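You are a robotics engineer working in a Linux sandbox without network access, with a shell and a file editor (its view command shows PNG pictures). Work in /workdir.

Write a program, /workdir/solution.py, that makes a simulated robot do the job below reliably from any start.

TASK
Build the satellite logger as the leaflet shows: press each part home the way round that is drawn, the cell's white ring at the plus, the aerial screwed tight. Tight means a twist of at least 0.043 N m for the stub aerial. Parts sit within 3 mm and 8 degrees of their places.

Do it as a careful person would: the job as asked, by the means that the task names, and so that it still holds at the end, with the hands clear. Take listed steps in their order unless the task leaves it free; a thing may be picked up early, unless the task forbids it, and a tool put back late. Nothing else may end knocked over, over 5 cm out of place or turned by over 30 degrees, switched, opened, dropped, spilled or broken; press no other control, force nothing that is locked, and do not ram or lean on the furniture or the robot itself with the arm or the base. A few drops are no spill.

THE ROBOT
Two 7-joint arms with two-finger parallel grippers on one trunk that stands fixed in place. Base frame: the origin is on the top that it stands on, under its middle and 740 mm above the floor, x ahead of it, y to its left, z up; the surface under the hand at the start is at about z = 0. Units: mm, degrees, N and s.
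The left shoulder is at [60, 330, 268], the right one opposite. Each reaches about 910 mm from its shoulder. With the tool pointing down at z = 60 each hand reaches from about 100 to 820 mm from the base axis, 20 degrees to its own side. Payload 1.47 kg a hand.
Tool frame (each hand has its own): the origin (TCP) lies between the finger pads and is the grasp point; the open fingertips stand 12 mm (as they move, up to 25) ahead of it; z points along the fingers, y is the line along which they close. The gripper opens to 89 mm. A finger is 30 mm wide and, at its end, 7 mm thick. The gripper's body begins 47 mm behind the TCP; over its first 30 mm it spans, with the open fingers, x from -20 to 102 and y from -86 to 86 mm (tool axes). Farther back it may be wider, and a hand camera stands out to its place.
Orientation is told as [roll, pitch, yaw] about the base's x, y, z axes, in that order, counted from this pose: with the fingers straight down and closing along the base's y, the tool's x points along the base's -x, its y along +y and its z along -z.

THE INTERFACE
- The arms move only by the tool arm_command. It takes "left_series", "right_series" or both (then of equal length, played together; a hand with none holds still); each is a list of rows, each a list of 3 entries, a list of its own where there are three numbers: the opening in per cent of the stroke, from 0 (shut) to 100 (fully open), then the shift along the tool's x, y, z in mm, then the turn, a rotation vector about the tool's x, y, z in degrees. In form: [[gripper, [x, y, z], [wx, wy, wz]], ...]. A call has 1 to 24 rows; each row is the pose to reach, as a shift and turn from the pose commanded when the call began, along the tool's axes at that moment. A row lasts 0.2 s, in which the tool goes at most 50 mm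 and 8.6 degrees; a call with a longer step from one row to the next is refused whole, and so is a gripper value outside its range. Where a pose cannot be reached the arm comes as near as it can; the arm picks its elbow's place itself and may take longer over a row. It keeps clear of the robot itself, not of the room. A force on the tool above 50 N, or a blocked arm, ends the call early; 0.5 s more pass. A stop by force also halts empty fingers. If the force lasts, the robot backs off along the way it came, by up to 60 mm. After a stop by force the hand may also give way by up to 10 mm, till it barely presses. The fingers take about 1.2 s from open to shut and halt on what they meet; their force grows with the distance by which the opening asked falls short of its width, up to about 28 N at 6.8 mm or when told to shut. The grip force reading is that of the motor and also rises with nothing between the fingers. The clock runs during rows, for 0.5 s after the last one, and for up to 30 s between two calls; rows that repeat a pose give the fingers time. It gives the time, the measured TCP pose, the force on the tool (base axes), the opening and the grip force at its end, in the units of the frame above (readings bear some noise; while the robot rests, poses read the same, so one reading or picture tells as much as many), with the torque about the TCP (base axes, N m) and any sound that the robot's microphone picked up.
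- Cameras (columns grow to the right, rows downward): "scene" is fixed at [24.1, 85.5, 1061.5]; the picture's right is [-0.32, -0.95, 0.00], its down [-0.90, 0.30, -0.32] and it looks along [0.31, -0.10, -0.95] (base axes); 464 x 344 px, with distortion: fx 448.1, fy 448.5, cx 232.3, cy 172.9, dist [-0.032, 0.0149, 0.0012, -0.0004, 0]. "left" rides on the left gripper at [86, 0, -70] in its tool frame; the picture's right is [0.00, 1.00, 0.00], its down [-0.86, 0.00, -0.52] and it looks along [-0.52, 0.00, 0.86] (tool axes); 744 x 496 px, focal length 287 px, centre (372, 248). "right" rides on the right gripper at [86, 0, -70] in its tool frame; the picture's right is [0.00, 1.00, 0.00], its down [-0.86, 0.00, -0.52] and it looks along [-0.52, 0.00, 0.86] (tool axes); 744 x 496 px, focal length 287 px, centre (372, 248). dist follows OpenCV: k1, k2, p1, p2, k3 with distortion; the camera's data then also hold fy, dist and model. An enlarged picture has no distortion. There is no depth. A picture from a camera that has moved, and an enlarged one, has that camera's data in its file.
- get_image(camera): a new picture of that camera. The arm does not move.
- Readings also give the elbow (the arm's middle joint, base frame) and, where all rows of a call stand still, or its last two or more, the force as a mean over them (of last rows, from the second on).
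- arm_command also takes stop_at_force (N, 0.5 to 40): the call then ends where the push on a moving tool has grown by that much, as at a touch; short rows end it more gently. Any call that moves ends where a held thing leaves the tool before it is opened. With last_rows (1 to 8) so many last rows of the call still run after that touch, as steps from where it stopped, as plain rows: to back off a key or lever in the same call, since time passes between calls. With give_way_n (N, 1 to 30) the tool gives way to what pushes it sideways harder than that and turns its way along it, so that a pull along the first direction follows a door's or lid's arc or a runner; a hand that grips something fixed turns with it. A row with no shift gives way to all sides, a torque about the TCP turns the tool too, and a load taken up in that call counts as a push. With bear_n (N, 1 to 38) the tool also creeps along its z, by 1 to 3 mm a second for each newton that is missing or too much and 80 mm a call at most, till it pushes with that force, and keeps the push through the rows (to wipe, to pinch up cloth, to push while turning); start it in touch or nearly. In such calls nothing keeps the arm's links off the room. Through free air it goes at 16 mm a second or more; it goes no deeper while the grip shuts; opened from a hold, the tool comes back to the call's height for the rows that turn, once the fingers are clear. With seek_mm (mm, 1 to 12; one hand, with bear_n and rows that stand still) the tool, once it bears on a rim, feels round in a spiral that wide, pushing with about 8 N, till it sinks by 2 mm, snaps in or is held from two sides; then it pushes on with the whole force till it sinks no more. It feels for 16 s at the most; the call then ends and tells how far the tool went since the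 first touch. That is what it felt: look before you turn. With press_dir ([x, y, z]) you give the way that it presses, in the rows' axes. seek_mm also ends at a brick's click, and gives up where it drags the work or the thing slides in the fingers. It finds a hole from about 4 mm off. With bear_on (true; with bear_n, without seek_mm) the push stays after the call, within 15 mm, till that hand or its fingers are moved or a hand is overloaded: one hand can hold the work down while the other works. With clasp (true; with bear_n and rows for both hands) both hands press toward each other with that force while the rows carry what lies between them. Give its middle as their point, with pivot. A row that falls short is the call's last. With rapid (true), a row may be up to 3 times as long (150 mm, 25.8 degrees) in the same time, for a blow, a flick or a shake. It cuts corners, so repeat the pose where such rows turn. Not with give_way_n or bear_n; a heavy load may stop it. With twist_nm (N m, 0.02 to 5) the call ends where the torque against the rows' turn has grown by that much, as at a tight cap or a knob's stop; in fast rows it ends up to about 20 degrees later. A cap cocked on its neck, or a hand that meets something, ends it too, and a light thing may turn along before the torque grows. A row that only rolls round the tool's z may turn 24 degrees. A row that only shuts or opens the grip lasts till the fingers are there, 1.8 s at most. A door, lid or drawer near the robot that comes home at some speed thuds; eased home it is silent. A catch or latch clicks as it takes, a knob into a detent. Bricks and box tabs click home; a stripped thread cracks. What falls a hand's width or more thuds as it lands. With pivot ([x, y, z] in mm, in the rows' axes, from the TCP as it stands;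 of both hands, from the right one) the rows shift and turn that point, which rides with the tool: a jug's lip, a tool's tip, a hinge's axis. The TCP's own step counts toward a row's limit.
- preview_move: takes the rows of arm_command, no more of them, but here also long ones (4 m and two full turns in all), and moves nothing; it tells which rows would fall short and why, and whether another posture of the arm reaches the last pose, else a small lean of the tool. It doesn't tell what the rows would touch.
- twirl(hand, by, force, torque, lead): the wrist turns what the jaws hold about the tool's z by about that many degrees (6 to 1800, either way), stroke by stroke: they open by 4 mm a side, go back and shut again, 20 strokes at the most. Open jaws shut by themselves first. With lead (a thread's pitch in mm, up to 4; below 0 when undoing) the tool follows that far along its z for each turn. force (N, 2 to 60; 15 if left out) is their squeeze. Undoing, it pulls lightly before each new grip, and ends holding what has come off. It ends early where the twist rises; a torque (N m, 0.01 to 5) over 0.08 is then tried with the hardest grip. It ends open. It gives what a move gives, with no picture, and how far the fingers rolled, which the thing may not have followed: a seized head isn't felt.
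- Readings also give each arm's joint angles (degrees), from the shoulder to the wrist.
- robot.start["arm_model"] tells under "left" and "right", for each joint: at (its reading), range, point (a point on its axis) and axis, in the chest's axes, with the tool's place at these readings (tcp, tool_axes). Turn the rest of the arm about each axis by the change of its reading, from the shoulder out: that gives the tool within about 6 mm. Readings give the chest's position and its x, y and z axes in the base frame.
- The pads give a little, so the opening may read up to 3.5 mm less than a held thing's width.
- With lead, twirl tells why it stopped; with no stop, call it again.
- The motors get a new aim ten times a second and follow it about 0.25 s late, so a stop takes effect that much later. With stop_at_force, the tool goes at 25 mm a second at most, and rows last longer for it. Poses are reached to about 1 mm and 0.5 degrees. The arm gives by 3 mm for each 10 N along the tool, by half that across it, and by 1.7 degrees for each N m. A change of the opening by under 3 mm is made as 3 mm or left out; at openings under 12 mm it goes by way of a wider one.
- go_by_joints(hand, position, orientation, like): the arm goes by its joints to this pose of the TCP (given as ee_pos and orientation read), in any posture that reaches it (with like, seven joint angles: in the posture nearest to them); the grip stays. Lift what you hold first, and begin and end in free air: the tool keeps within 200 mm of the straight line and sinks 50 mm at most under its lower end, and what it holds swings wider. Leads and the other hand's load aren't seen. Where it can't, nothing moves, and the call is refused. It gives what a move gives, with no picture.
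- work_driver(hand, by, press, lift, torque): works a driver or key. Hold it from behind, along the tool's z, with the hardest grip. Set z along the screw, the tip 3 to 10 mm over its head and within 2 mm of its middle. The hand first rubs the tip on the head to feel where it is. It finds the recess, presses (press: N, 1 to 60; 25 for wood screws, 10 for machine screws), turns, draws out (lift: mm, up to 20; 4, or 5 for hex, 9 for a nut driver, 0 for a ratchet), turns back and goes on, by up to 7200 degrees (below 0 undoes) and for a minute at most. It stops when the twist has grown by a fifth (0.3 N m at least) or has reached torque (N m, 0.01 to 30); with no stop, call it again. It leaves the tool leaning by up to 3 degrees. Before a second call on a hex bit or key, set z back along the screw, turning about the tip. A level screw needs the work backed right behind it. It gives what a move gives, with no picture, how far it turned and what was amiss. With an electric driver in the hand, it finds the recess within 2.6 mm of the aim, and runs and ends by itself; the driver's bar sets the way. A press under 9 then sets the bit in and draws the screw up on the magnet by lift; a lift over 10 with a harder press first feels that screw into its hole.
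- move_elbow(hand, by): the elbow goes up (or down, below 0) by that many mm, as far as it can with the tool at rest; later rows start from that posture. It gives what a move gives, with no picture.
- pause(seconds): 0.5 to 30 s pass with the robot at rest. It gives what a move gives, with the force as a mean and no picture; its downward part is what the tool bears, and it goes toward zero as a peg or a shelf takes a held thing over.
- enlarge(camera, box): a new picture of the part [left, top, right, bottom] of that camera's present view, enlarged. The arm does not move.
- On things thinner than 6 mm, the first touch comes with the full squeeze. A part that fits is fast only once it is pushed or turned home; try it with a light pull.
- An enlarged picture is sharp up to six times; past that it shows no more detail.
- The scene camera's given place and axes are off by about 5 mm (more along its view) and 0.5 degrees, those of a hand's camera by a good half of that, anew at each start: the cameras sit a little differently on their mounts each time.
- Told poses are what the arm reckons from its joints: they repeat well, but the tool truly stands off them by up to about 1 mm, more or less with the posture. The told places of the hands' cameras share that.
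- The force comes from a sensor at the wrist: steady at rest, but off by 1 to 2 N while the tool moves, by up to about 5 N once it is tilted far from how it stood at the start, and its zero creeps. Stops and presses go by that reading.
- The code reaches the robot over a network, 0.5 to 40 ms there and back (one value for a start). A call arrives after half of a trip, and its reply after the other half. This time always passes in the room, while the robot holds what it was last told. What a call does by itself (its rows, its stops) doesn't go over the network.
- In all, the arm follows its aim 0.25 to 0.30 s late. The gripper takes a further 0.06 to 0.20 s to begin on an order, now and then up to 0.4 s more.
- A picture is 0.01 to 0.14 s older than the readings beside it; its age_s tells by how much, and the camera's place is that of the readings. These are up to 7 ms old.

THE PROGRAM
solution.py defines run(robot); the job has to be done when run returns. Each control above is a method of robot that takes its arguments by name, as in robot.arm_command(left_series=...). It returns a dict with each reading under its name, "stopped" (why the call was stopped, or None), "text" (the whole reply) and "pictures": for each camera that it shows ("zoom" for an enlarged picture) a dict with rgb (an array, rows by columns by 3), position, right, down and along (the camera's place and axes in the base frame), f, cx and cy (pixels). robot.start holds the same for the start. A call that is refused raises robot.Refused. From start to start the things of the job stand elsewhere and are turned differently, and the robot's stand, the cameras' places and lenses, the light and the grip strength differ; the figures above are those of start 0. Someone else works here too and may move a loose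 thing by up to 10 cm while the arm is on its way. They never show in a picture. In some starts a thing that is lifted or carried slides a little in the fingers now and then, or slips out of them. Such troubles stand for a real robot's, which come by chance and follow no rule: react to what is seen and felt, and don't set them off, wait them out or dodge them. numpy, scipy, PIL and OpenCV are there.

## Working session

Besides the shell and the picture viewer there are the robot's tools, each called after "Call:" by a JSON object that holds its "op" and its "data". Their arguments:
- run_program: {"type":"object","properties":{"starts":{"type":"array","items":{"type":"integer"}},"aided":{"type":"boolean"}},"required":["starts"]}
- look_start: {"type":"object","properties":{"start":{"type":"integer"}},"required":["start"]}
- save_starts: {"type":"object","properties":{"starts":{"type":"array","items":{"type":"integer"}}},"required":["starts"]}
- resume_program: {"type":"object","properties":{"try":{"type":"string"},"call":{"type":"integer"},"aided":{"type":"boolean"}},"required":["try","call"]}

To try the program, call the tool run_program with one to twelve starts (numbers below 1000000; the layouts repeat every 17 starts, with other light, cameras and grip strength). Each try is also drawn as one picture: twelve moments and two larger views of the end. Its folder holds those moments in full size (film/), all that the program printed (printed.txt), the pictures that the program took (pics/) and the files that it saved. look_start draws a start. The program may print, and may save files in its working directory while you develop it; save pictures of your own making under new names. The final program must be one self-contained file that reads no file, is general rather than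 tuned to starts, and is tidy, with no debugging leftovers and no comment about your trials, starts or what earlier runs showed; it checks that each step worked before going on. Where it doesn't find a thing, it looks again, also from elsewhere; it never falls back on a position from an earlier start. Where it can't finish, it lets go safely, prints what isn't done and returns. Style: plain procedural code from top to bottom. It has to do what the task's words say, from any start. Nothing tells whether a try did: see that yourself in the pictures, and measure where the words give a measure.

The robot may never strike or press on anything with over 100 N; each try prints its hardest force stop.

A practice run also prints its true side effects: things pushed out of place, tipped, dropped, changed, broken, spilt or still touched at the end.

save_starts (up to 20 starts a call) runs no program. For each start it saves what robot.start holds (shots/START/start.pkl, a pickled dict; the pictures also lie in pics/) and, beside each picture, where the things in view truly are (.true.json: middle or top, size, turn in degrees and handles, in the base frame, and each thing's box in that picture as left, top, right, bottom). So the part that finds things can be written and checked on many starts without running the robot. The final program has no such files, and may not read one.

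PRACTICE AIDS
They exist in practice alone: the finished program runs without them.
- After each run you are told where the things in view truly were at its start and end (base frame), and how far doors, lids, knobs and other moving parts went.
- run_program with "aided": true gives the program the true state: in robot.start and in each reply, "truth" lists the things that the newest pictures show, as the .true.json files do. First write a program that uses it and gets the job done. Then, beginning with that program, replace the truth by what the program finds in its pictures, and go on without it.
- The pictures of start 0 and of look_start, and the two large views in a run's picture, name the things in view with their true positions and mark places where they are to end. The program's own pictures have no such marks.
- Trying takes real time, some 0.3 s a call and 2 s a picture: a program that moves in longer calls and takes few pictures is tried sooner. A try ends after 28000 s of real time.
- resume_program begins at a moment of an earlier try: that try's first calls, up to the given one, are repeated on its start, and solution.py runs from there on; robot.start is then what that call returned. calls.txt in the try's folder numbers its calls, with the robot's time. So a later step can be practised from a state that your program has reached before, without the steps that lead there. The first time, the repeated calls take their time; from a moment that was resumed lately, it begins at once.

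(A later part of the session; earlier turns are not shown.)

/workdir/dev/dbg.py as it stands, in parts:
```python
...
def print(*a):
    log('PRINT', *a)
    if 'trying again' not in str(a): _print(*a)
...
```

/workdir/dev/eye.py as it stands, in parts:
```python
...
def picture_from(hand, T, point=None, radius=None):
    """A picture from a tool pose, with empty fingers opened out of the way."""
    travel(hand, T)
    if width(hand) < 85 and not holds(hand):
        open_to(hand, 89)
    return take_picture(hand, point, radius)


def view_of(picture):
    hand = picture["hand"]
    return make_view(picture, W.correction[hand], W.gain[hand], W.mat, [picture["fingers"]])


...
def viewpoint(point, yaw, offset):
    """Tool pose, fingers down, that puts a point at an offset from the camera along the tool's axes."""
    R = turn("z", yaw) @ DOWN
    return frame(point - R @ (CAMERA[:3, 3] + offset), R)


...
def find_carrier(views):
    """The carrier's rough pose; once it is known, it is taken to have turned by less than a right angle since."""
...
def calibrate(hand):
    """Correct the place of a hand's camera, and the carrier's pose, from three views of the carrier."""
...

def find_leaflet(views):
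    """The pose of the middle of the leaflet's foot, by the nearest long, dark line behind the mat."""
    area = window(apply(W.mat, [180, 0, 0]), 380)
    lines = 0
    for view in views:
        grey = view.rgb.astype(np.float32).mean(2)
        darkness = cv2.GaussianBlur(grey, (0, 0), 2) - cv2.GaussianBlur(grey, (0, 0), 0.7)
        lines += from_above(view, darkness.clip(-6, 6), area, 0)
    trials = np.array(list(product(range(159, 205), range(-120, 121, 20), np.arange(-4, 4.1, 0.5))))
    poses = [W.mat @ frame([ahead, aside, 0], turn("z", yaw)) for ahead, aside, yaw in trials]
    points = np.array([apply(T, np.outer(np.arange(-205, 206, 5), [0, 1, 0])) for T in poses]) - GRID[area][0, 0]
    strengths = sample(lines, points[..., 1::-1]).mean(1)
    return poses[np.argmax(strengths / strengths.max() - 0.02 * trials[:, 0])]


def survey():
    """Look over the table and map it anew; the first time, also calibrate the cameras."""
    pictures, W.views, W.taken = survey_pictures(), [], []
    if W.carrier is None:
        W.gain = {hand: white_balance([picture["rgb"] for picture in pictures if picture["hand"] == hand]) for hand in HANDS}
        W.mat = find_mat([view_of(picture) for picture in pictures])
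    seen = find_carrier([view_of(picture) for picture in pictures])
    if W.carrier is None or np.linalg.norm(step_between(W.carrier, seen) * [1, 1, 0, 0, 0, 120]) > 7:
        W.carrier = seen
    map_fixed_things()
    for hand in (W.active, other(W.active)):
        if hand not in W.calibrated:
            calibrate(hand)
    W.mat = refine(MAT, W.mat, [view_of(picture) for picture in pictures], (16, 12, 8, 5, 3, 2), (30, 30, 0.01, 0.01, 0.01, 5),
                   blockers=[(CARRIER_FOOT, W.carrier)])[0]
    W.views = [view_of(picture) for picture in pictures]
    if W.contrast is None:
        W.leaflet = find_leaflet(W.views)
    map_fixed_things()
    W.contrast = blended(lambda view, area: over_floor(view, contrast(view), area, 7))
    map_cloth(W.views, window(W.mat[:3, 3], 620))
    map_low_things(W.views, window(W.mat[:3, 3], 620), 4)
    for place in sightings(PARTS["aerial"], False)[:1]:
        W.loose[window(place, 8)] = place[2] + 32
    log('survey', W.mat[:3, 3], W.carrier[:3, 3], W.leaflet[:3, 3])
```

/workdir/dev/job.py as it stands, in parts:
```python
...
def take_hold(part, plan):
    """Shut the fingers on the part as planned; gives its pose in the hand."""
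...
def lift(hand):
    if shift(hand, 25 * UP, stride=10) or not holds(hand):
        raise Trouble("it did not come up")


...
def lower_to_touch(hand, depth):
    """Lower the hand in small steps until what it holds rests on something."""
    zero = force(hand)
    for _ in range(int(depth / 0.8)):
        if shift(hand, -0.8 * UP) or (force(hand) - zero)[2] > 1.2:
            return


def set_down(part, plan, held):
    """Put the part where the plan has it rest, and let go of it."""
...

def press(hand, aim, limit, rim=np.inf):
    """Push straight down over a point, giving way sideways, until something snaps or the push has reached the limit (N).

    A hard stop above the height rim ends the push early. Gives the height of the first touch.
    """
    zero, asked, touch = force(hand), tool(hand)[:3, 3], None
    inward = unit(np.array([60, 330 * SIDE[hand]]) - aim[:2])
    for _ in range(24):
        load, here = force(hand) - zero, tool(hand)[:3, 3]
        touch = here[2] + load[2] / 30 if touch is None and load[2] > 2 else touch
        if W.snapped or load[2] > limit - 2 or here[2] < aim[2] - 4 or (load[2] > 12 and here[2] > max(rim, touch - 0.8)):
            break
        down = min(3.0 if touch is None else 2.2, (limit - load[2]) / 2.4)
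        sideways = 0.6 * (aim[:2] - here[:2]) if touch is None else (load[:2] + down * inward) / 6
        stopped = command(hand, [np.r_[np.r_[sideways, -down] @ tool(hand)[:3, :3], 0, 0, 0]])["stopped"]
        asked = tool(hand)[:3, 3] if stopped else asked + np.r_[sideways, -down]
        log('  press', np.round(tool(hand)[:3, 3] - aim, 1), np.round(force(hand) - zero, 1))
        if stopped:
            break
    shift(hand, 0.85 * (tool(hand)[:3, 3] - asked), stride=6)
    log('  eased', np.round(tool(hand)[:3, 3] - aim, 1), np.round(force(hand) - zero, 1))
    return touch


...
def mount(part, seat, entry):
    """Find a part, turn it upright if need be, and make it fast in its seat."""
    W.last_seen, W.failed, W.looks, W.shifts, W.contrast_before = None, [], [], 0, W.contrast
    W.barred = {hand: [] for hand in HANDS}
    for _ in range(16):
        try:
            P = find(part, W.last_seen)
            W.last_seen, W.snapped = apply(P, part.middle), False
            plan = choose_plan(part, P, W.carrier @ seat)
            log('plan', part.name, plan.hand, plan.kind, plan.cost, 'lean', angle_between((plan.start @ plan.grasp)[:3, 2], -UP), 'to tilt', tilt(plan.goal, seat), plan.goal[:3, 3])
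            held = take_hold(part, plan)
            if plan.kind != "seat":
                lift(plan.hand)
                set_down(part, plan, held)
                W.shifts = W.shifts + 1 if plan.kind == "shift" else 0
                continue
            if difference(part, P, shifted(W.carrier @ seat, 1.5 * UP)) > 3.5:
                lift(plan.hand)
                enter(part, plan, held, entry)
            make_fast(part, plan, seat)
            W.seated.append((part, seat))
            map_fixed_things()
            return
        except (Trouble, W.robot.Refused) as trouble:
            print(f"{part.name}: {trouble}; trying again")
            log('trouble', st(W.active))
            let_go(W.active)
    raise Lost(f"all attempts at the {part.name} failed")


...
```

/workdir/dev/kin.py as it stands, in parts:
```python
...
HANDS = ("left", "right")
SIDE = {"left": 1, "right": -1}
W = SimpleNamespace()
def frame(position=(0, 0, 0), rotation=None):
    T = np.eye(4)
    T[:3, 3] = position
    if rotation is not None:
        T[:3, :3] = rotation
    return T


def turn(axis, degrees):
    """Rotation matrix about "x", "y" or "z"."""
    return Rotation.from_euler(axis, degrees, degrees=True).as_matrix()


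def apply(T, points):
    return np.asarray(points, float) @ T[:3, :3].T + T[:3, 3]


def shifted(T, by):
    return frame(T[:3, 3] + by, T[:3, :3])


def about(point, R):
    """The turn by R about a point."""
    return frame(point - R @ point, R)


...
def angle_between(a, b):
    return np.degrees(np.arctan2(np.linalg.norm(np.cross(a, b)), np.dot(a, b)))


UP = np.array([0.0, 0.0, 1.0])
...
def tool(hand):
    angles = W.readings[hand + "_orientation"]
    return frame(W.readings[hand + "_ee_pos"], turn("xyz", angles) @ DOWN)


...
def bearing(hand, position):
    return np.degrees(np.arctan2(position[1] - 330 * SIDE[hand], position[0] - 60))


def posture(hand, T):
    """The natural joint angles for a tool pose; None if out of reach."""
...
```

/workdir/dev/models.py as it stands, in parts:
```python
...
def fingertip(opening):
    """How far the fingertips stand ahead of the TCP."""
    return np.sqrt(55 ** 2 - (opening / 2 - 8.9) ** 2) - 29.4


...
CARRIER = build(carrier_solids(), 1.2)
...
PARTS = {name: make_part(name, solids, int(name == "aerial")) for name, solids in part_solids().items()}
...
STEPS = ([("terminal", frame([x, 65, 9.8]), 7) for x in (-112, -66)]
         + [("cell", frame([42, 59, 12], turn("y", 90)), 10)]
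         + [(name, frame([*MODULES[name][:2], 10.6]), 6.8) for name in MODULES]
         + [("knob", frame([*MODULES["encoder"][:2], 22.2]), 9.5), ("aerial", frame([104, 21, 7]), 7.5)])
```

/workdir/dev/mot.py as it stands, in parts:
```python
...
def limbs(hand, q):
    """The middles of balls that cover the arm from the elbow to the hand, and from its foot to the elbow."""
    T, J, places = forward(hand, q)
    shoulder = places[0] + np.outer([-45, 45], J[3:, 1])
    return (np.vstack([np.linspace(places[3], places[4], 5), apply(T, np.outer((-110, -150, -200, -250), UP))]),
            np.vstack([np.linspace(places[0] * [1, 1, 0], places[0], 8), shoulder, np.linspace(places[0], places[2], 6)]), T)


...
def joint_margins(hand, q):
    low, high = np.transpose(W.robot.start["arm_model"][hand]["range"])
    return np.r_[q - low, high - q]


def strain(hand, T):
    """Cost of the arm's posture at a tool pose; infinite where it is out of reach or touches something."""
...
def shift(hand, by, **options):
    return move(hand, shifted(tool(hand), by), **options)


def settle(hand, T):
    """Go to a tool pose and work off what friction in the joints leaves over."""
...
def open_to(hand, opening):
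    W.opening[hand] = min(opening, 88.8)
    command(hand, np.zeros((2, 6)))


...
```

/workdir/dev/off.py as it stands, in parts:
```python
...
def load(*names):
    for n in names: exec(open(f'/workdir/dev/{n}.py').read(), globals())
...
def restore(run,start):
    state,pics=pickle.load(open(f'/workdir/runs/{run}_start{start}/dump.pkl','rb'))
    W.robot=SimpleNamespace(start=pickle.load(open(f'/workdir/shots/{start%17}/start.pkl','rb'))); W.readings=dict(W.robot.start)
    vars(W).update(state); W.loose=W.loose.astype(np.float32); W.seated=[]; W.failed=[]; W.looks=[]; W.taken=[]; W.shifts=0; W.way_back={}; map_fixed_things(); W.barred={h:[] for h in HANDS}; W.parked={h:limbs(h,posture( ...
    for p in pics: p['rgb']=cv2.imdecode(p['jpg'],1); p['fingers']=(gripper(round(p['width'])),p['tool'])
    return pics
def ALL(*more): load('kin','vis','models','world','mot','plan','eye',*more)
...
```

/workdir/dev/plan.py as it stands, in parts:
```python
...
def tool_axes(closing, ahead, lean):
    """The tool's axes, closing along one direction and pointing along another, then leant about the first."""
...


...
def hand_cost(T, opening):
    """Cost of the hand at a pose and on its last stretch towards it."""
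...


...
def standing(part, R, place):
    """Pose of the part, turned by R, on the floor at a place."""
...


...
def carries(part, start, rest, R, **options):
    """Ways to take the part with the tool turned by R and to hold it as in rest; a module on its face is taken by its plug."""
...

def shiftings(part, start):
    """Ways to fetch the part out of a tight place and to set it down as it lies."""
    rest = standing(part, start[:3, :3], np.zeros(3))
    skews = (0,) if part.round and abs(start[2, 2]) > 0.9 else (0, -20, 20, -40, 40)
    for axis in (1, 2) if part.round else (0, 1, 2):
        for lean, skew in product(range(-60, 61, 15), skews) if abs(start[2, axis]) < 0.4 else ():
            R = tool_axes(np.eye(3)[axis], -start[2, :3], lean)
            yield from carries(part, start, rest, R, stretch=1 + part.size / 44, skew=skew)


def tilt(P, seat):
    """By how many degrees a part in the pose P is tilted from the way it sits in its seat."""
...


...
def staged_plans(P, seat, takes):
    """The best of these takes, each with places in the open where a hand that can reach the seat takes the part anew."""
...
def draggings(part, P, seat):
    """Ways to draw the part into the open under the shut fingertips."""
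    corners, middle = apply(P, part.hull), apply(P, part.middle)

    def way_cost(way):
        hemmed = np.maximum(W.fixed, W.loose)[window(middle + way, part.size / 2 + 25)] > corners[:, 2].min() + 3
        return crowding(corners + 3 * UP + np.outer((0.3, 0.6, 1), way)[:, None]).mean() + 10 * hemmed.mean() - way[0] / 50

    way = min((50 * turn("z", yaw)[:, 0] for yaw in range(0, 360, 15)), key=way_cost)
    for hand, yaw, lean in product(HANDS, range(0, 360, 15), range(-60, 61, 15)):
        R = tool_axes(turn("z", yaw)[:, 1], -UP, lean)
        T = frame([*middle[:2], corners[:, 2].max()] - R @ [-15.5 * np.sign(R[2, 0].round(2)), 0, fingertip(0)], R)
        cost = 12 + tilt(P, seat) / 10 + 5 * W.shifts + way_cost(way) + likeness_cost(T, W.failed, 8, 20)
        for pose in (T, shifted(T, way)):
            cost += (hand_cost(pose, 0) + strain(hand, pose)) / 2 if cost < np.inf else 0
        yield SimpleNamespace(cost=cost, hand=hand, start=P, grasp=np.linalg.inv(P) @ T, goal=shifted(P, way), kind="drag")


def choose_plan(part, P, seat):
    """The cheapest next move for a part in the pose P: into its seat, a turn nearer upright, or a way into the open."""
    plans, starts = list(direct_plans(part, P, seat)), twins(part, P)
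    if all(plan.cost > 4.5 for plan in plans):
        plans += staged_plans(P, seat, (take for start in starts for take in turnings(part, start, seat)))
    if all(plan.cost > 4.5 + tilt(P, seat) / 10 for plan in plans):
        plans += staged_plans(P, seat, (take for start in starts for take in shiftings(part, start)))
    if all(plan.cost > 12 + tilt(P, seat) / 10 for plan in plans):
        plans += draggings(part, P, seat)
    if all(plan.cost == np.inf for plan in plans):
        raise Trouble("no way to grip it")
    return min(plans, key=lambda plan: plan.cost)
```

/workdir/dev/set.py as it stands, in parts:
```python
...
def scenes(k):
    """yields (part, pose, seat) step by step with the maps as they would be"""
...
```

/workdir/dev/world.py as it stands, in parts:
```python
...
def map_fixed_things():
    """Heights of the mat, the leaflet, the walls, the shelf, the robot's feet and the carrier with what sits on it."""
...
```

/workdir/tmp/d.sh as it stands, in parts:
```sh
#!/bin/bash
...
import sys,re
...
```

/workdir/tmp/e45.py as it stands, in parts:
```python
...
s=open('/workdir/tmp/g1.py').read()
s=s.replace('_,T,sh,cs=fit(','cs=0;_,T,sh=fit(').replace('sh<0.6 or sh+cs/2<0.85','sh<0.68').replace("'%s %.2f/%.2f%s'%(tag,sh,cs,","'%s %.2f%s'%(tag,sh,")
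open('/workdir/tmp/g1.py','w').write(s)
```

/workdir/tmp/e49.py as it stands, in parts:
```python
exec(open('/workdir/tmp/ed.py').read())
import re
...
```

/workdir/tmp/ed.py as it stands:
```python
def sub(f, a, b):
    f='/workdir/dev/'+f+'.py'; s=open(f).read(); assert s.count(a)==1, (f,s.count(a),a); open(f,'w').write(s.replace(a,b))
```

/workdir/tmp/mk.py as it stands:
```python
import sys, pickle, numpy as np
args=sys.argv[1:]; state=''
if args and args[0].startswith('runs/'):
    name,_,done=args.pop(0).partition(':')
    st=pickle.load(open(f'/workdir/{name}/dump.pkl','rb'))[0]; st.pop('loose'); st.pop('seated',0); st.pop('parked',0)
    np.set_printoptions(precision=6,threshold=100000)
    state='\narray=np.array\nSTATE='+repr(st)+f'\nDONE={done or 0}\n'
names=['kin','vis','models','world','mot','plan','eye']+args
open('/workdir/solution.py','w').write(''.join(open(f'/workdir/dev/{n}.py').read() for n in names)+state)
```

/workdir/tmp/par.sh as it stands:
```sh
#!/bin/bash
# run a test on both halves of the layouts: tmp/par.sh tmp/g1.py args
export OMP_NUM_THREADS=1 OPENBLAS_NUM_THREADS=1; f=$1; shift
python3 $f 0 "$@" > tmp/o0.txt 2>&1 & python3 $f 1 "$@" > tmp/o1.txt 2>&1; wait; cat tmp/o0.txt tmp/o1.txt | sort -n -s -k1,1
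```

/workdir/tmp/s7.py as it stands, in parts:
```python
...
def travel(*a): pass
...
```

```bash
cd /workdir && cat > tmp/s11.py <<'E'
exec(open('dev/off.py').read()); ALL('find')
def log(*a): pass
pics=restore('047',1016); part=PARTS['controller']
for top in ([44,260,11],[60,255,11]):
  print(top)
  for hand in HANDS:
    for lean in (-60,-45,-30,30,45,60):
        row=[]
        for yaw in range(-90,1,10):
            R=tool_axes(turn('z',yaw+(180 if lean>0 else 0))[:,1],-UP,lean)
            T=frame(np.array(top)-R@[-15.5*np.sign(R[2,0].round(2)),0,fingertip(0)],R)
            h=hand_cost(T,0); q=posture(hand,T); s=strain(hand,T)
            why='' if s<np.inf else 'ik' if q is None else 'j%d'%(np.r_[joint_margins(hand,q),q[3]-25,abs(q[5])-5].argmin()%7+1) if np.r_[joint_margins(hand,q),q[3]-25,abs(q[5])-5].min()<4 else 'trunk' if np.hypot(*limbs(hand,q)[0][:,:2].T).min()<128 else 'arm'
            row.append('%9s'%(('H' if h==np.inf else '')+(why or '%.1f'%s)))
        print(hand[0],'%3d'%lean,np.sign(R[:,2].round(2)),*row)
E
python3 tmp/s11.py; python3 -c "
import pickle;s=pickle.load(open('/workdir/shots/0/start.pkl','rb'));print(s['arm_model']['left']['range'])"
```

```text
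[44, 260, 11]
l -60 [ 1.  0. -1.]       Hj4       Hj1       Hj1       Hj1       Hj1       Hj1       Hj1       Hj1      Harm      Harm
l -45 [ 1.  0. -1.]       Hj4       Hj1       Hj1       Hj1       Hj1       Hj1       Hj1       Hj4       Hj4      Harm
l -30 [ 1.  0. -1.]       Hik       Hik       Hik       Hik       Hik       Hik       Hj4       Hj4       Hj4       Hj4
l  30 [ 1.  0. -1.]       Hik       Hik       Hik       Hik       Hik       Hik       Hj4       Hj4       Hj4       Hj4
l  45 [ 1.  0. -1.]       Hj4       Hj1       Hj1       Hj1       Hj1       Hj1       Hj1       Hj4       Hj4       Hj7
l  60 [ 1.  0. -1.]       Hj4       Hj1       Hj1       Hj1       Hj1       Hj1       Hj1       Hj1       Hj7       Hj7
r -60 [ 1.  0. -1.]       Hik       Hik       Hik       Hik       Hik       Hik       Hik       Hj1    Htrunk    Htrunk
r -45 [ 1.  0. -1.]       Hik       Hik       Hik       Hik       Hik       Hik    Htrunk    Htrunk    Htrunk    Htrunk
r -30 [ 1.  0. -1.]    Htrunk    Htrunk    Htrunk    Htrunk    Htrunk    Htrunk    Htrunk    Htrunk    Htrunk    Htrunk
r  30 [ 1.  0. -1.]       Hj7       Hj7    Htrunk    Htrunk    Htrunk    Htrunk    Htrunk    Htrunk    Htrunk    Htrunk
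r  45 [ 1.  0. -1.]       Hik       Hik       Hik       Hik       Hik       Hik    Htrunk    Htrunk    Htrunk    Htrunk
r  60 [ 1.  0. -1.]       Hik       Hik       Hik       Hik       Hik       Hik       Hik       Hj1    Htrunk    Htrunk
[60, 255, 11]
l -60 [ 1.  0. -1.]       Hj4       Hj4       Hj1       Hj1       Hj1       Hj1       Hj1       Hj1      Harm      Harm
l -45 [ 1.  0. -1.]       Hj4       Hj4       Hj1       Hj1       Hj1       Hj1       Hj1       Hj4       Hj4       Hj4
l -30 [ 1.  0. -1.]       Hj4       Hj4       Hik       Hik       Hik       Hik       Hik       Hj4       Hj4       Hj4
l  30 [ 1.  0. -1.]       Hj4       Hj4       Hik       Hik       Hik       Hik       Hik       Hj4       Hj4       Hj4
l  45 [ 1.  0. -1.]       Hj4       Hj4       Hj1       Hj1       Hj1       Hj1       Hj1       Hj4       Hj4       Hj4
l  60 [ 1.  0. -1.]       Hj4       Hj4       Hj1       Hj1       Hj1       Hj1       Hj1       Hj1       Hj7       Hj7
r -60 [ 1.  0. -1.]       Hik       Hik       Hik       Hik       Hik       Hik       Hik    Htrunk    Htrunk    Htrunk
r -45 [ 1.  0. -1.]       Hik       Hik       Hik       Hik       Hik       Hik    Htrunk    Htrunk    Htrunk    Htrunk
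r -30 [ 1.  0. -1.]    Htrunk    Htrunk    Htrunk    Htrunk    Htrunk    Htrunk    Htrunk    Htrunk    Htrunk    Htrunk
r  30 [ 1.  0. -1.]       Hj7       Hj7    Htrunk    Htrunk    Htrunk    Htrunk    Htrunk    Htrunk    Htrunk    Htrunk
r  45 [ 1.  0. -1.]       Hik       Hik       Hik       Hik       Hik       Hik    Htrunk    Htrunk    Htrunk    Htrunk
r  60 [ 1.  0. -1.]       Hik       Hik       Hik       Hik       Hik       Hik       Hik    Htrunk    Htrunk    Htrunk
[[-175.0, 175.0], [-116.0, 118.0], [-175.0, 175.0], [-3.0, 181.0], [-175.0, 175.0], [-95.0, 178.0], [-175.0, 175.0]]
```

```bash
cd /workdir && sed -i 's/(180 if lean>0 else 0)/(0 if lean>0 else 180)/; s/range(-90,1,10)/range(-90,21,10)/; s/(-60,-45,-30,30,45,60)/(-70,-60,-45,-30,30,45,60,70)/' tmp/s11.py && python3 tmp/s11.py | cut -c1-6,19-
```

```text
[44, 2
l -70 ]    Htrunk    Htrunk      Harm      Harm      Harm      Harm      Harm      Harm      Harm      Harm      Harm      Harm
l -60 ]    Htrunk    Htrunk      Harm      Harm      Harm      Harm      Harm      Harm      Harm      Harm      Harm      Harm
l -45 ]    Htrunk    Htrunk      Harm      Harm      Harm      Harm      Harm       Hj4       Hj4       Hj4       Hj4       Hj4
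l -30 ]       Hj4       Hj4       Hj4       Hj4       Hj4       Hj4       Hj4       Hj4       Hj4       Hj4       Hik       Hik
l  30 ]       Hj7       Hj4       Hj4       Hj4       Hj4       Hj4       Hj4       Hj4       Hj4       Hj4       Hik       Hik
l  45 ]       Hj7       Hj7       Hj7       Hj7       Hj7       Hj7       Hj7       Hj4       Hj4       Hj4       Hj4       Hj4
l  60 ]        j7        j7       Hj7       Hj7       Hj7       Hj7       Hj7       Hj7       Hj7       Hj7       Hj7       Hj7
l  70 ]        j7        j7        j7       Hj7       Hj7       Hj7       Hj7       Hj7       Hj7       Hj7       Hj7       Hj7
r -70 ]       Hj7       Hj7    Htrunk    Htrunk      Harm      Harm      Harm      Harm      Harm      Harm      Harm       Hik
r -60 ]       Hj7       Hj7    Htrunk    Htrunk    Htrunk      Harm      Harm      Harm      Harm      Harm      Harm      Harm
r -45 ]       Hj7       Hj7    Htrunk    Htrunk    Htrunk    Htrunk    Htrunk      Harm      Harm      Harm      Harm      Harm
r -30 ]       Hik       Hj2       Hj2    Htrunk    Htrunk    Htrunk    Htrunk    Htrunk    Htrunk    Htrunk    Htrunk    Htrunk
r  30 ]       Hik       Hj2       Hj2    Htrunk    Htrunk    Htrunk    Htrunk    Htrunk    Htrunk    Htrunk    Htrunk    Htrunk
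r  45 ]    Htrunk    Htrunk    Htrunk    Htrunk    Htrunk    Htrunk    Htrunk      Harm      Harm      Harm      Harm      Harm
r  60 ]     trunk     trunk    Htrunk    Htrunk    Htrunk      Harm      Harm      Harm      Harm      Harm      Harm      Harm
r  70 ]     trunk     trunk     trunk    Htrunk      Harm      Harm      Harm      Harm      Harm      Harm      Harm       Hik
[60, 2
l -70 ]    Htrunk    Htrunk      H2.1      H1.5      Harm      Harm      Harm      Harm      Harm      Harm      Harm      Harm
l -60 ]    Htrunk    Htrunk      H2.4      Harm      Harm      Harm      Harm      Harm      Harm      Harm      Harm      Harm
l -45 ]     trunk     trunk       arm       arm       arm       arm       arm      Harm       Hj4       Hj4       Hj4       Hj4
l -30 ]       Hj4       Hj4       Hj4       Hj4       Hj4       Hj4       Hj4       Hj4       Hj4       Hj4       Hj4       Hj4
l  30 ]       Hj7       Hj7       Hj4       Hj4       Hj4       Hj4       Hj4       Hj4       Hj4       Hj4       Hj4       Hj4
l  45 ]        j7        j7        j7       Hj7       Hj7       Hj7       Hj7       Hj7       Hj7       Hj4       Hj4       Hj4
l  60 ]        j7        j7        j7        j7        j7        j7        j7        j7       Hj7       Hj7       Hj7       Hj7
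l  70 ]       Hj7        j7       Hj7       Hj7       Hj7       Hj7       Hj7       Hj7       Hj7       Hj7       Hj7       Hj7
r -70 ]       Hj7       Hj7    Htrunk      H3.8      Harm      Harm      Harm      Harm      Harm      Harm      Harm       Hik
r -60 ]       Hj7       Hj7    Htrunk    Htrunk      Harm      Harm      Harm      Harm      Harm      Harm      Harm      Harm
r -45 ]        j7        j7     trunk     trunk     trunk     trunk       arm      Harm      Harm      Harm      Harm      Harm
r -30 ]       Hj7       Hj2       Hj2    Htrunk    Htrunk    Htrunk    Htrunk    Htrunk    Htrunk    Htrunk    Htrunk    Htrunk
r  30 ]       Hj2       Hj2       Hj2    Htrunk    Htrunk    Htrunk    Htrunk    Htrunk    Htrunk    Htrunk    Htrunk    Htrunk
r  45 ]     trunk     trunk     trunk    Htrunk    Htrunk    Htrunk      Harm      Harm      Harm      Harm      Harm      Harm
r  60 ]     trunk     trunk     trunk     trunk       arm       arm       arm       arm      Harm      Harm      Harm      Harm
r  70 ]    Htrunk     trunk    Htrunk      H4.1      Harm      Harm      Harm      Harm      Harm      Harm      Harm       Hik
```

```bash
cd /workdir && cat > tmp/s12.py <<'E'
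exec(open('dev/set.py').read())
def say(pl): 
    T=pl.start@pl.grasp; ax=np.abs(pl.grasp[:3,1]).argmax()
    return '%s%s%.1f l%.0f s%.0f w%.0f'%(pl.hand[0],dict(seat='D',turn='T',shift='S',drag='G')[pl.kind],pl.cost,angle_between(T[:3,2],-UP),np.degrees(np.arccos(np.abs(pl.grasp[:3,1]).max().clip(0,1))),getattr(pl,'size',0))
new=open('dev/plan.py').read(); old=open('dev_bak_045/plan.py').read()
for k in range(int(sys.argv[1]),17,2):
    out=[]
    for part,P,seat in scenes(k):
        r=[]
        for code in (old,new):
            exec(code)
            try: pl=choose_plan(part,P,seat); r.append(say(pl))
            except Trouble: r.append('NONE')
            if ' s0 ' in r[0] and pl.cost-tilt(P,seat)/10<12: break
        if len(r)>1: out.append('%s(%.0f,%.0f) %s'%(part.name[:4],*P[:2,3],r[0] if r[0]==r[1] else ' -> '.join(r)))
    print(k,' | '.join(out),flush=True)
E
time tmp/par.sh tmp/s12.py
```

```text
0 char(363,-450) rS9.6 l30 s20 w24 -> rS9.6 l45 s0 w24
1 
2 
3 
4 
5 
6 
7 char(288,-546) rS6.8 l15 s20 w24 -> rS7.8 l30 s20 w24 | enco(335,-520) rS19.3 l15 s40 w30 -> rS19.6 l15 s40 w30
8 term(258,-268) rS16.5 l15 s20 w20 -> rS16.6 l15 s20 w20 | char(142,-257) lS10.5 l45 s20 w20
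9 
10 enco(267,-437) rS29.2 l15 s0 w22
11 term(370,-474) rS62.9 l1 s0 w20
12 term(317,-301) rS17.1 l30 s20 w20 -> rS17.4 l30 s20 w20 | cont(49,149) lS8.4 l45 s20 w52 -> lS8.8 l30 s20 w21
13 char(248,-372) lS9.6 l15 s40 w20 -> lS10.4 l15 s40 w20
14 
15 
16 
real	3m39.870s
user	5m59.329s
sys	0m12.612s
```

```bash
cd /workdir && cat > tmp/s13.py <<'E'
exec(open('dev/off.py').read()); ALL('find')
def log(*a): pass
pics=restore('047',1016); part=PARTS['controller']; seat=W.carrier@STEPS[4][1]
for x,y,yaw in ((68.4,239.7,94),(65,245,94)):
  P=standing(part,turn('z',yaw),np.array([x,y,0])); rest=standing(part,P[:3,:3],np.zeros(3))
  for axis in (0,1):
    print(x,y,'axis',axis)
    for lean in range(-65,66,5):
        row=[]
        for skew in range(-40,41,10):
            R=tool_axes(np.eye(3)[axis],-P[2,:3],lean)
            pl=min(carries(part,P,rest,R,stretch=1+part.size/44,skew=skew),key=lambda p:p.cost,default=None)
            row.append('%6s'%('-' if pl is None else '%s%.1f'%(pl.hand[0],pl.cost)))
        if any('.' in r for r in row): print('%4d'%lean,*row)
E
time python3 tmp/s13.py
```

```text
68.4 239.7 axis 0
  50  r12.3  r11.9  r11.8      -      -      -      -      -      -
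  55  r12.5  r13.9      -      -      -      -      -      -      -
  60  r17.0  r18.7  r18.1      -      -      -      -      -      -
68.4 239.7 axis 1
 -40      -      -      -      -      -  l14.7   l8.9      -      -
 -35      -      -      -      -      -   l8.3   l8.8      -      -
65 245 axis 0
65 245 axis 1
 -40      -      -      -      -      -  l12.5      -      -      -
 -35      -      -      -      -      -   l8.5      -      -      -
real	0m14.418s
user	0m14.457s
sys	0m0.236s
```

```bash
cd /workdir && python3 - <<'E'
exec(open('/workdir/tmp/ed.py').read())
sub('plan','''def shiftings(part, start):
    """Ways to fetch the part out of a tight place and to set it down as it lies."""
    rest = standing(part, start[:3, :3], np.zeros(3))
    skews = (0,) if part.round and abs(start[2, 2]) > 0.9 else (0, -20, 20, -40, 40)
    for axis in (1, 2) if part.round else (0, 1, 2):
        for lean, skew in product(range(-60, 61, 15), skews) if abs(start[2, axis]) < 0.4 else ():
''','''def shiftings(part, start, leans, skews):
    """Ways to fetch the part out of a tight place and to set it down as it lies."""
    rest = standing(part, start[:3, :3], np.zeros(3))
    skews = (0,) if part.round and abs(start[2, 2]) > 0.9 else skews
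    for axis in (1, 2) if part.round else (0, 1, 2):
        for lean, skew in product(leans, skews) if abs(start[2, axis]) < 0.4 else ():
''')
sub('plan','''    if all(plan.cost > 4.5 + tilt(P, seat) / 10 for plan in plans):
        plans += staged_plans(P, seat, (take for start in starts for take in shiftings(part, start)))
''','''    for bound, leans, skews in ((4.5, range(-60, 61, 15), range(-40, 41, 20)), (8, range(-65, 66, 5), range(-30, 31, 10))):
        if all(plan.cost > bound + tilt(P, seat) / 10 for plan in plans):
            plans += staged_plans(P, seat, (take for start in starts for take in shiftings(part, start, leans, skews)))
''')
sub('plan','product(HANDS, range(0, 360, 15), range(-60, 61, 15)):','product(HANDS, range(0, 360, 15), range(-60, 61, 10)):')
sub('job','''def press(hand, aim, limit, rim=np.inf):''','''def drag(part, plan):
    """Rest the shut fingertips lightly on the part and draw it along the floor."""
    hand, T = plan.hand, plan.start @ plan.grasp
    W.failed.append(T)
    open_to(hand, 0)
    travel(hand, shifted(T, 12 * UP))
    settle(hand, shifted(T, 2 * UP))
    lower_to_touch(hand, 12)
    shift(hand, -1.5 * UP)
    log('drag from', st(hand))
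    shift(hand, (plan.goal - plan.start)[:3, 3], stride=4, stop_at_force=12)
    log('drag to', st(hand))
    W.last_seen = apply(tool(hand) @ np.linalg.inv(plan.grasp), part.middle)
    shift(hand, 25 * UP, stride=10)


def press(hand, aim, limit, rim=np.inf):''')
sub('job','''            held = take_hold(part, plan)
            if plan.kind != "seat":
                lift(plan.hand)
                set_down(part, plan, held)
                W.shifts = W.shifts + 1 if plan.kind == "shift" else 0
                continue
''','''            if plan.kind == "drag":
                drag(part, plan)
                continue
            held = take_hold(part, plan)
            if plan.kind != "seat":
                lift(plan.hand)
                set_down(part, plan, held)
                W.shifts = W.shifts + 1 if plan.kind == "shift" else 0
                continue
''')
sub('job','''            survey()
            travel(hand, shifted(W.carrier @ local''','''            regain_carrier(hand)
            travel(hand, shifted(W.carrier @ local''')
sub('eye','''def find_leaflet(views):''','''def regain_carrier(hand):
    """Find the carrier anew and calibrate on it again, with one hand, which may hold a part meanwhile."""
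    middle = W.carrier[:3, 3]
    above = viewpoint(middle, bearing(hand, middle) + 90 * SIDE[hand], [-80, 0, 290])
    W.carrier = find_carrier([view_of(picture_from(hand, above))])
    calibrate(hand)
    map_fixed_things()


def find_leaflet(views):''')
E
cat > dev/t15.py <<'E'

# dev only: drags chosen parts once before mounting them, and spoils the known carrier pose once
STEPS = [s for s in STEPS if s[0] in ('terminal', 'controller', 'charger')][1:]
DRAG = {'terminal', 'controller', 'charger'}
def choose_plan(part, P, seat, _choose=choose_plan):
    if part.name in DRAG:
        DRAG.remove(part.name); plan = min(draggings(part, P, seat), key=lambda p: p.cost)
        log('TEST DRAG', part.name, plan.cost, P[:3, 3], (plan.goal - P)[:3, 3])
        if plan.cost < np.inf: return plan
    return _choose(part, P, seat)
def enter(part, plan, held, entry, _enter=enter):
    if part.name == 'controller':
        D = about(W.carrier[:3, 3], turn('z', 9)); D[:3, 3] += [14, -18, 0]
        W.carrier = D @ W.carrier; plan.goal = D @ plan.goal; log('TEST CARRIER')
    return _enter(part, plan, held, entry)
E
python3 tmp/s10.py | grep -v "^    "; python3 tmp/mk.py find dbg job t15
```

```text
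68.4 239.7 94 left shift c8.4 lean 35 skew 10 axis 1 z [-0.14  0.56 -0.82] size 52.0 way [250. -50.   8.] 8s
69.7 238.3 94 left shift c8.3 lean 35 skew 10 axis 1 z [-0.14  0.56 -0.82] size 52.0 way [249. -48.   8.] 9s
44.3 260 79 NONE
20 268 60 left shift c15.5 lean 35 skew 0 axis 1 z [ 0.29  0.5  -0.82] size 52.0 way [298. -77.   8.] 11s
60 250 90 left shift c10.0 lean 35 skew 10 axis 1 z [-0.1   0.56 -0.82] size 52.0 way [259. -60.   8.] 6s
110 270 130 left shift c7.3 lean 35 skew 0 axis 1 z [-0.37  0.44 -0.82] size 52.0 way [209. -81.   8.] 6s
140 330 0 left shift c7.4 lean 40 skew 0 axis 1 z [-0.64  0.   -0.77] size 52.0 way [ 181. -141.    8.] 6s
90 -40 0 left shift c6.7 lean 45 skew 0 axis 1 z [-0.71  0.   -0.71] size 52.0 way [244. 201.   8.] 2s
75 0 0 left shift c7.2 lean 50 skew 0 axis 1 z [-0.77  0.   -0.64] size 52.0 way [259. 161.   8.] 6s
30 150 20 left shift c7.9 lean 50 skew 0 axis 1 z [-0.72 -0.26 -0.64] size 52.0 way [291.  39.   8.] 7s
0 200 90 left shift c10.0 lean 45 skew 20 axis 0 z [-0.66  0.24 -0.71] size 21.0 way [319. -10.   8.] 7s
```

Call:
{"op": "run_program", "data": {"starts": [1033,1009,1012], "aided": true}}

```text
start 1033: the program ran to its end; ended at 768 s after 440 calls; force stops 0; side effects: none; picture: runs/048_start1033/film.png
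truly, at the start (base frame, mm): carrier board middle [258.0, -18.0, 29.0], turned -90.0 degrees; logger controller middle [70.0, 239.0, 6.0], turned 94.0 degrees; logger display middle [203.0, 227.0, 18.0], turned -90.0 degrees; satellite receiver middle [333.0, 266.0, 16.0], turned 134.0 degrees; motion sensor middle [283.0, 157.0, 18.0], turned -90.0 degrees; memory module middle [123.0, 38.0, 6.0], turned -31.0 degrees; radio module middle [76.0, 110.0, 7.0], turned -178.0 degrees; charging module middle [249.0, -373.0, 14.0], turned -161.0 degrees; menu encoder middle [296.0, -369.0, 16.0], turned 134.0 degrees; screw terminal middle [384.0, -47.0, 15.0], turned 171.0 degrees; screw terminal middle [366.0, -343.0, 15.0], turned -117.0 degrees; menu knob middle [390.0, -294.0, 16.0], turned -105.0 degrees; stub aerial middle [273.0, -333.0, 36.0], turned -90.0 degrees; logger cell middle [344.0, -243.0, 21.0], turned -90.0 degrees; leaflet middle [549.0, -87.0, 133.0], turned -92.0 degrees; logger work board middle [288.0, -18.0, 9.0], turned -90.0 degrees
truly, at the end (base frame, mm): carrier board middle [258.0, -18.0, 29.0], turned -90.0 degrees; logger controller middle [285.0, 64.0, 40.0], turned -90.0 degrees; logger display middle [203.0, 227.0, 18.0], turned -90.0 degrees; satellite receiver middle [333.0, 266.0, 16.0], turned 134.0 degrees; motion sensor middle [283.0, 157.0, 18.0], turned -90.0 degrees; memory module middle [123.0, 38.0, 6.0], turned -31.0 degrees; radio module middle [76.0, 110.0, 7.0], turned -178.0 degrees; charging module middle [214.0, -100.0, 40.0], turned -90.0 degrees; menu encoder middle [296.0, -369.0, 16.0], turned 134.0 degrees; screw terminal middle [385.0, -47.0, 15.0], turned 171.0 degrees; screw terminal middle [324.0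, 48.0, 44.0], turned -90.0 degrees; menu knob middle [390.0, -294.0, 16.0], turned -105.0 degrees; stub aerial middle [273.0, -333.0, 36.0], turned -90.0 degrees; logger cell middle [343.0, -239.0, 21.0], turned -89.0 degrees; logger work board middle [288.0, -18.0, 9.0], turned -90.0 degrees; leaflet middle [549.0, -87.0, 133.0], turned -92.0 degrees

start 1009: the program ran to its end; ended at 1085 s after 504 calls; force stops 0; side effects: none; picture: runs/048_start1009/film.png
truly, at the start (base frame, mm): carrier board middle [308.0, 32.0, 29.0], turned -90.0 degrees; logger controller middle [259.0, 401.0, 14.0], turned 132.0 degrees; logger display middle [253.0, 277.0, 18.0], turned -90.0 degrees; satellite receiver middle [167.0, 161.0, 8.0], turned -18.0 degrees; motion sensor middle [333.0, 207.0, 18.0], turned -90.0 degrees; memory module middle [202.0, 352.0, 14.0], turned -89.0 degrees; radio module middle [389.0, 312.0, 15.0], turned 101.0 degrees; charging module middle [64.0, -187.0, 6.0], turned -148.0 degrees; menu encoder middle [274.0, -150.0, 19.0], turned 154.0 degrees; screw terminal middle [449.0, 54.0, 15.0], turned 104.0 degrees; screw terminal middle [157.0, -220.0, 7.0], turned 139.0 degrees; menu knob middle [124.0, -129.0, 8.0], turned -26.0 degrees; stub aerial middle [323.0, -283.0, 36.0], turned -90.0 degrees; logger cell middle [417.0, -240.0, 17.0], turned -147.0 degrees; leaflet middle [599.0, -23.0, 133.0], turned -90.0 degrees; logger work board middle [338.0, 32.0, 9.0], turned -90.0 degrees
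truly, at the end (base frame, mm): carrier board middle [308.0, 32.0, 29.0], turned -90.0 degrees; logger controller middle [259.0, 401.0, 14.0], turned 132.0 degrees; logger display middle [253.0, 277.0, 18.0], turned -90.0 degrees; satellite receiver middle [167.0, 161.0, 8.0], turned -18.0 degrees; motion sensor middle [333.0, 207.0, 18.0], turned -90.0 degrees; memory module middle [202.0, 352.0, 14.0], turned -89.0 degrees; radio module middle [389.0, 312.0, 15.0], turned 101.0 degrees; charging module middle [64.0, -187.0, 6.0], turned -148.0 degrees; menu encoder middle [274.0, -150.0, 19.0], turned 154.0 degrees; screw terminal middle [449.0, 54.0, 15.0], turned 104.0 degrees; screw terminal middle [113.0, -278.0, 7.0], turned 18.0 degrees; menu knob middle [124.0, -129.0, 8.0], turned -26.0 degrees; stub aerial middle [323.0, -283.0, 36.0], turned -90.0 degrees; logger cell middle [417.0, -240.0, 17.0], turned -147.0 degrees; blue work t-shirt middle [351.0, -477.0, 44.0], its own corners (two of the hem, then the upper outer ends) [[343.0, -383.0, 3.0], [370.0, -488.0, 2.0], [222.0, -396.0, 12.0], [410.0, -408.0, 1.0]], the middle of its top edge [319.0, -587.0, 5.0], 12% lying open; logger work board middle [338.0, 32.0, 9.0], turned -90.0 degrees
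Stopped: all attempts at the terminal failed. Not done: terminal, controller, charger

start 1012: the program ran to its end; ended at 778 s after 460 calls; force stops 0; side effects: none; picture: runs/048_start1012/film.png
truly, at the start (base frame, mm): carrier board middle [308.0, -68.0, 29.0], turned -90.0 degrees; logger controller middle [148.0, 27.0, 6.0], turned 72.0 degrees; logger display middle [253.0, 177.0, 18.0], turned -90.0 degrees; satellite receiver middle [216.0, 280.0, 16.0], turned -178.0 degrees; motion sensor middle [333.0, 107.0, 18.0], turned -90.0 degrees; memory module middle [209.0, 110.0, 14.0], turned -82.0 degrees; radio module middle [167.0, 215.0, 7.0], turned -47.0 degrees; charging module middle [132.0, -155.0, 6.0], turned 41.0 degrees; menu encoder middle [218.0, -269.0, 16.0], turned -67.0 degrees; screw terminal middle [473.0, -78.0, 15.0], turned -20.0 degrees; screw terminal middle [245.0, -440.0, 15.0], turned 42.0 degrees; menu knob middle [284.0, -445.0, 16.0], turned 31.0 degrees; stub aerial middle [323.0, -383.0, 36.0], turned -90.0 degrees; logger cell middle [422.0, -359.0, 17.0], turned -126.0 degrees; logger work board middle [338.0, -68.0, 9.0], turned -90.0 degrees; leaflet middle [601.0, -31.0, 133.0], turned -91.0 degrees
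truly, at the end (base frame, mm): carrier board middle [308.0, -68.0, 29.0], turned -90.0 degrees; logger controller middle [335.0, 14.0, 40.0], turned -90.0 degrees; logger display middle [253.0, 177.0, 18.0], turned -90.0 degrees; satellite receiver middle [216.0, 280.0, 16.0], turned -178.0 degrees; motion sensor middle [333.0, 107.0, 18.0], turned -90.0 degrees; memory module middle [209.0, 110.0, 14.0], turned -82.0 degrees; radio module middle [167.0, 215.0, 7.0], turned -47.0 degrees; charging module middle [264.0, -150.0, 40.0], turned -90.0 degrees; menu encoder middle [218.0, -269.0, 16.0], turned -67.0 degrees; screw terminal middle [473.0, -78.0, 15.0], turned -20.0 degrees; screw terminal middle [374.0, -2.0, 44.0], turned -90.0 degrees; logger cell middle [422.0, -359.0, 17.0], turned -126.0 degrees; logger work board middle [338.0, -68.0, 9.0], turned -90.0 degrees; leaflet middle [601.0, -31.0, 133.0], turned -91.0 degrees
```

```bash
cd /workdir; ls; ls dev tmp | head -150; wc -l dev/*.py
```

```text
dev
dev_bak_037
dev_bak_039
dev_bak_040
dev_bak_042
dev_bak_044
dev_bak_045
pics
runs
shots
solution.py
start0
tmp
dev:
base.py
carr.py
close.py
data.py
dbg.py
drop.py
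eye.py
find.py
grip.py
head.py
job.py
kin.py
leaf.py
models.py
mot.py
mot0.py
off.py
plan.py
res.py
set.py
sheet.py
t1.py
t10.py
t11.py
t12.py
t13.py
t14.py
t15.py
t2.py
t3.py
t4.py
t5.py
t6.py
t7.py
t8.py
t9.py
vis.py
world.py

tmp:
a.png
a1.py
a2.py
a3.py
a4.py
a5.py
a6.py
a7.py
b.png
c.png
c1.pkl
c1.py
c2.pkl
c2.py
c3.py
c4.pkl
c4.py
cal.py
coll_rows.pkl
colours.pkl
d.sh
e43.py
e44.py
e45.py
e46.py
e47.py
e48.py
e49.py
ed.py
f0.py
f1.py
f2.py
f3.py
f3_0.pkl
f3_1.pkl
f4.py
f5.py
f6.py
f7.py
f8.py
final.py
final_v1.py
fits0.pkl
fits1.pkl
g1.py
g1_out.txt
g2.py
g3.py
g4.py
g5.py
g6.py
gains.pkl
h0.py
h1.py
h2.py
h3.py
h4.py
h5.py
h6.py
handeye.pkl
held0.pkl
held1.pkl
hyp0.pkl
hyp1.pkl
i1.py
j1.py
j2.py
j3.py
j4.py
j5.py
j6.py
j7.py
k.py
k1.py
k2.py
k3.py
k4.py
k5.py
k6.py
k7.py
k8.py
k9.py
knob0.pkl
knob1.pkl
l1.py
l2.py
l3.py
lc.py
lf.py
lf2.py
lf3.py
m1.py
m2.py
m3.py
m4.py
m5.py
m6.py
m7.py
m8.py
m9.py
mk.py
mk7.py
n1.py
n2.py
nov0.pkl
nov1.pkl
o.png
o0.png
o0.txt
    42 dev/base.py
    19 dev/carr.py
    18 dev/close.py
     7 dev/data.py
    39 dev/dbg.py
    22 dev/drop.py
   220 dev/eye.py
   203 dev/find.py
    17 dev/grip.py
     9 dev/head.py
   304 dev/job.py
   130 dev/kin.py
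    17 dev/leaf.py
   111 dev/models.py
   220 dev/mot.py
    61 dev/mot0.py
    67 dev/off.py
   241 dev/plan.py
    14 dev/res.py
    21 dev/set.py
    34 dev/sheet.py
    28 dev/t1.py
    26 dev/t10.py
    11 dev/t11.py
    37 dev/t12.py
    38 dev/t13.py
    23 dev/t14.py
    15 dev/t15.py
    28 dev/t2.py
    11 dev/t3.py
    44 dev/t4.py
    24 dev/t5.py
    40 dev/t6.py
    49 dev/t7.py
   132 dev/t8.py
    16 dev/t9.py
   343 dev/vis.py
   109 dev/world.py
  2790 total
```

```bash
cd /workdir; tmp/d.sh 048_start1009 | cut -c1-220 | head -150
```

```text
56 SURVEY | 65 see [156 -220 5] evidence 0.92 tilt 91 | 65 TEST DRAG terminal 21.72 [159 -217 5] [0 50 0]
65 plan terminal right drag 21.72 lean 30 to tilt 91 [159 -167 5] | 75 ! arm_command stopped in row 8 (right hand): the force on the tool changed by as much as was asked; the com | 88 see [83 -193 11] evidence 0.0 tilt 6
```

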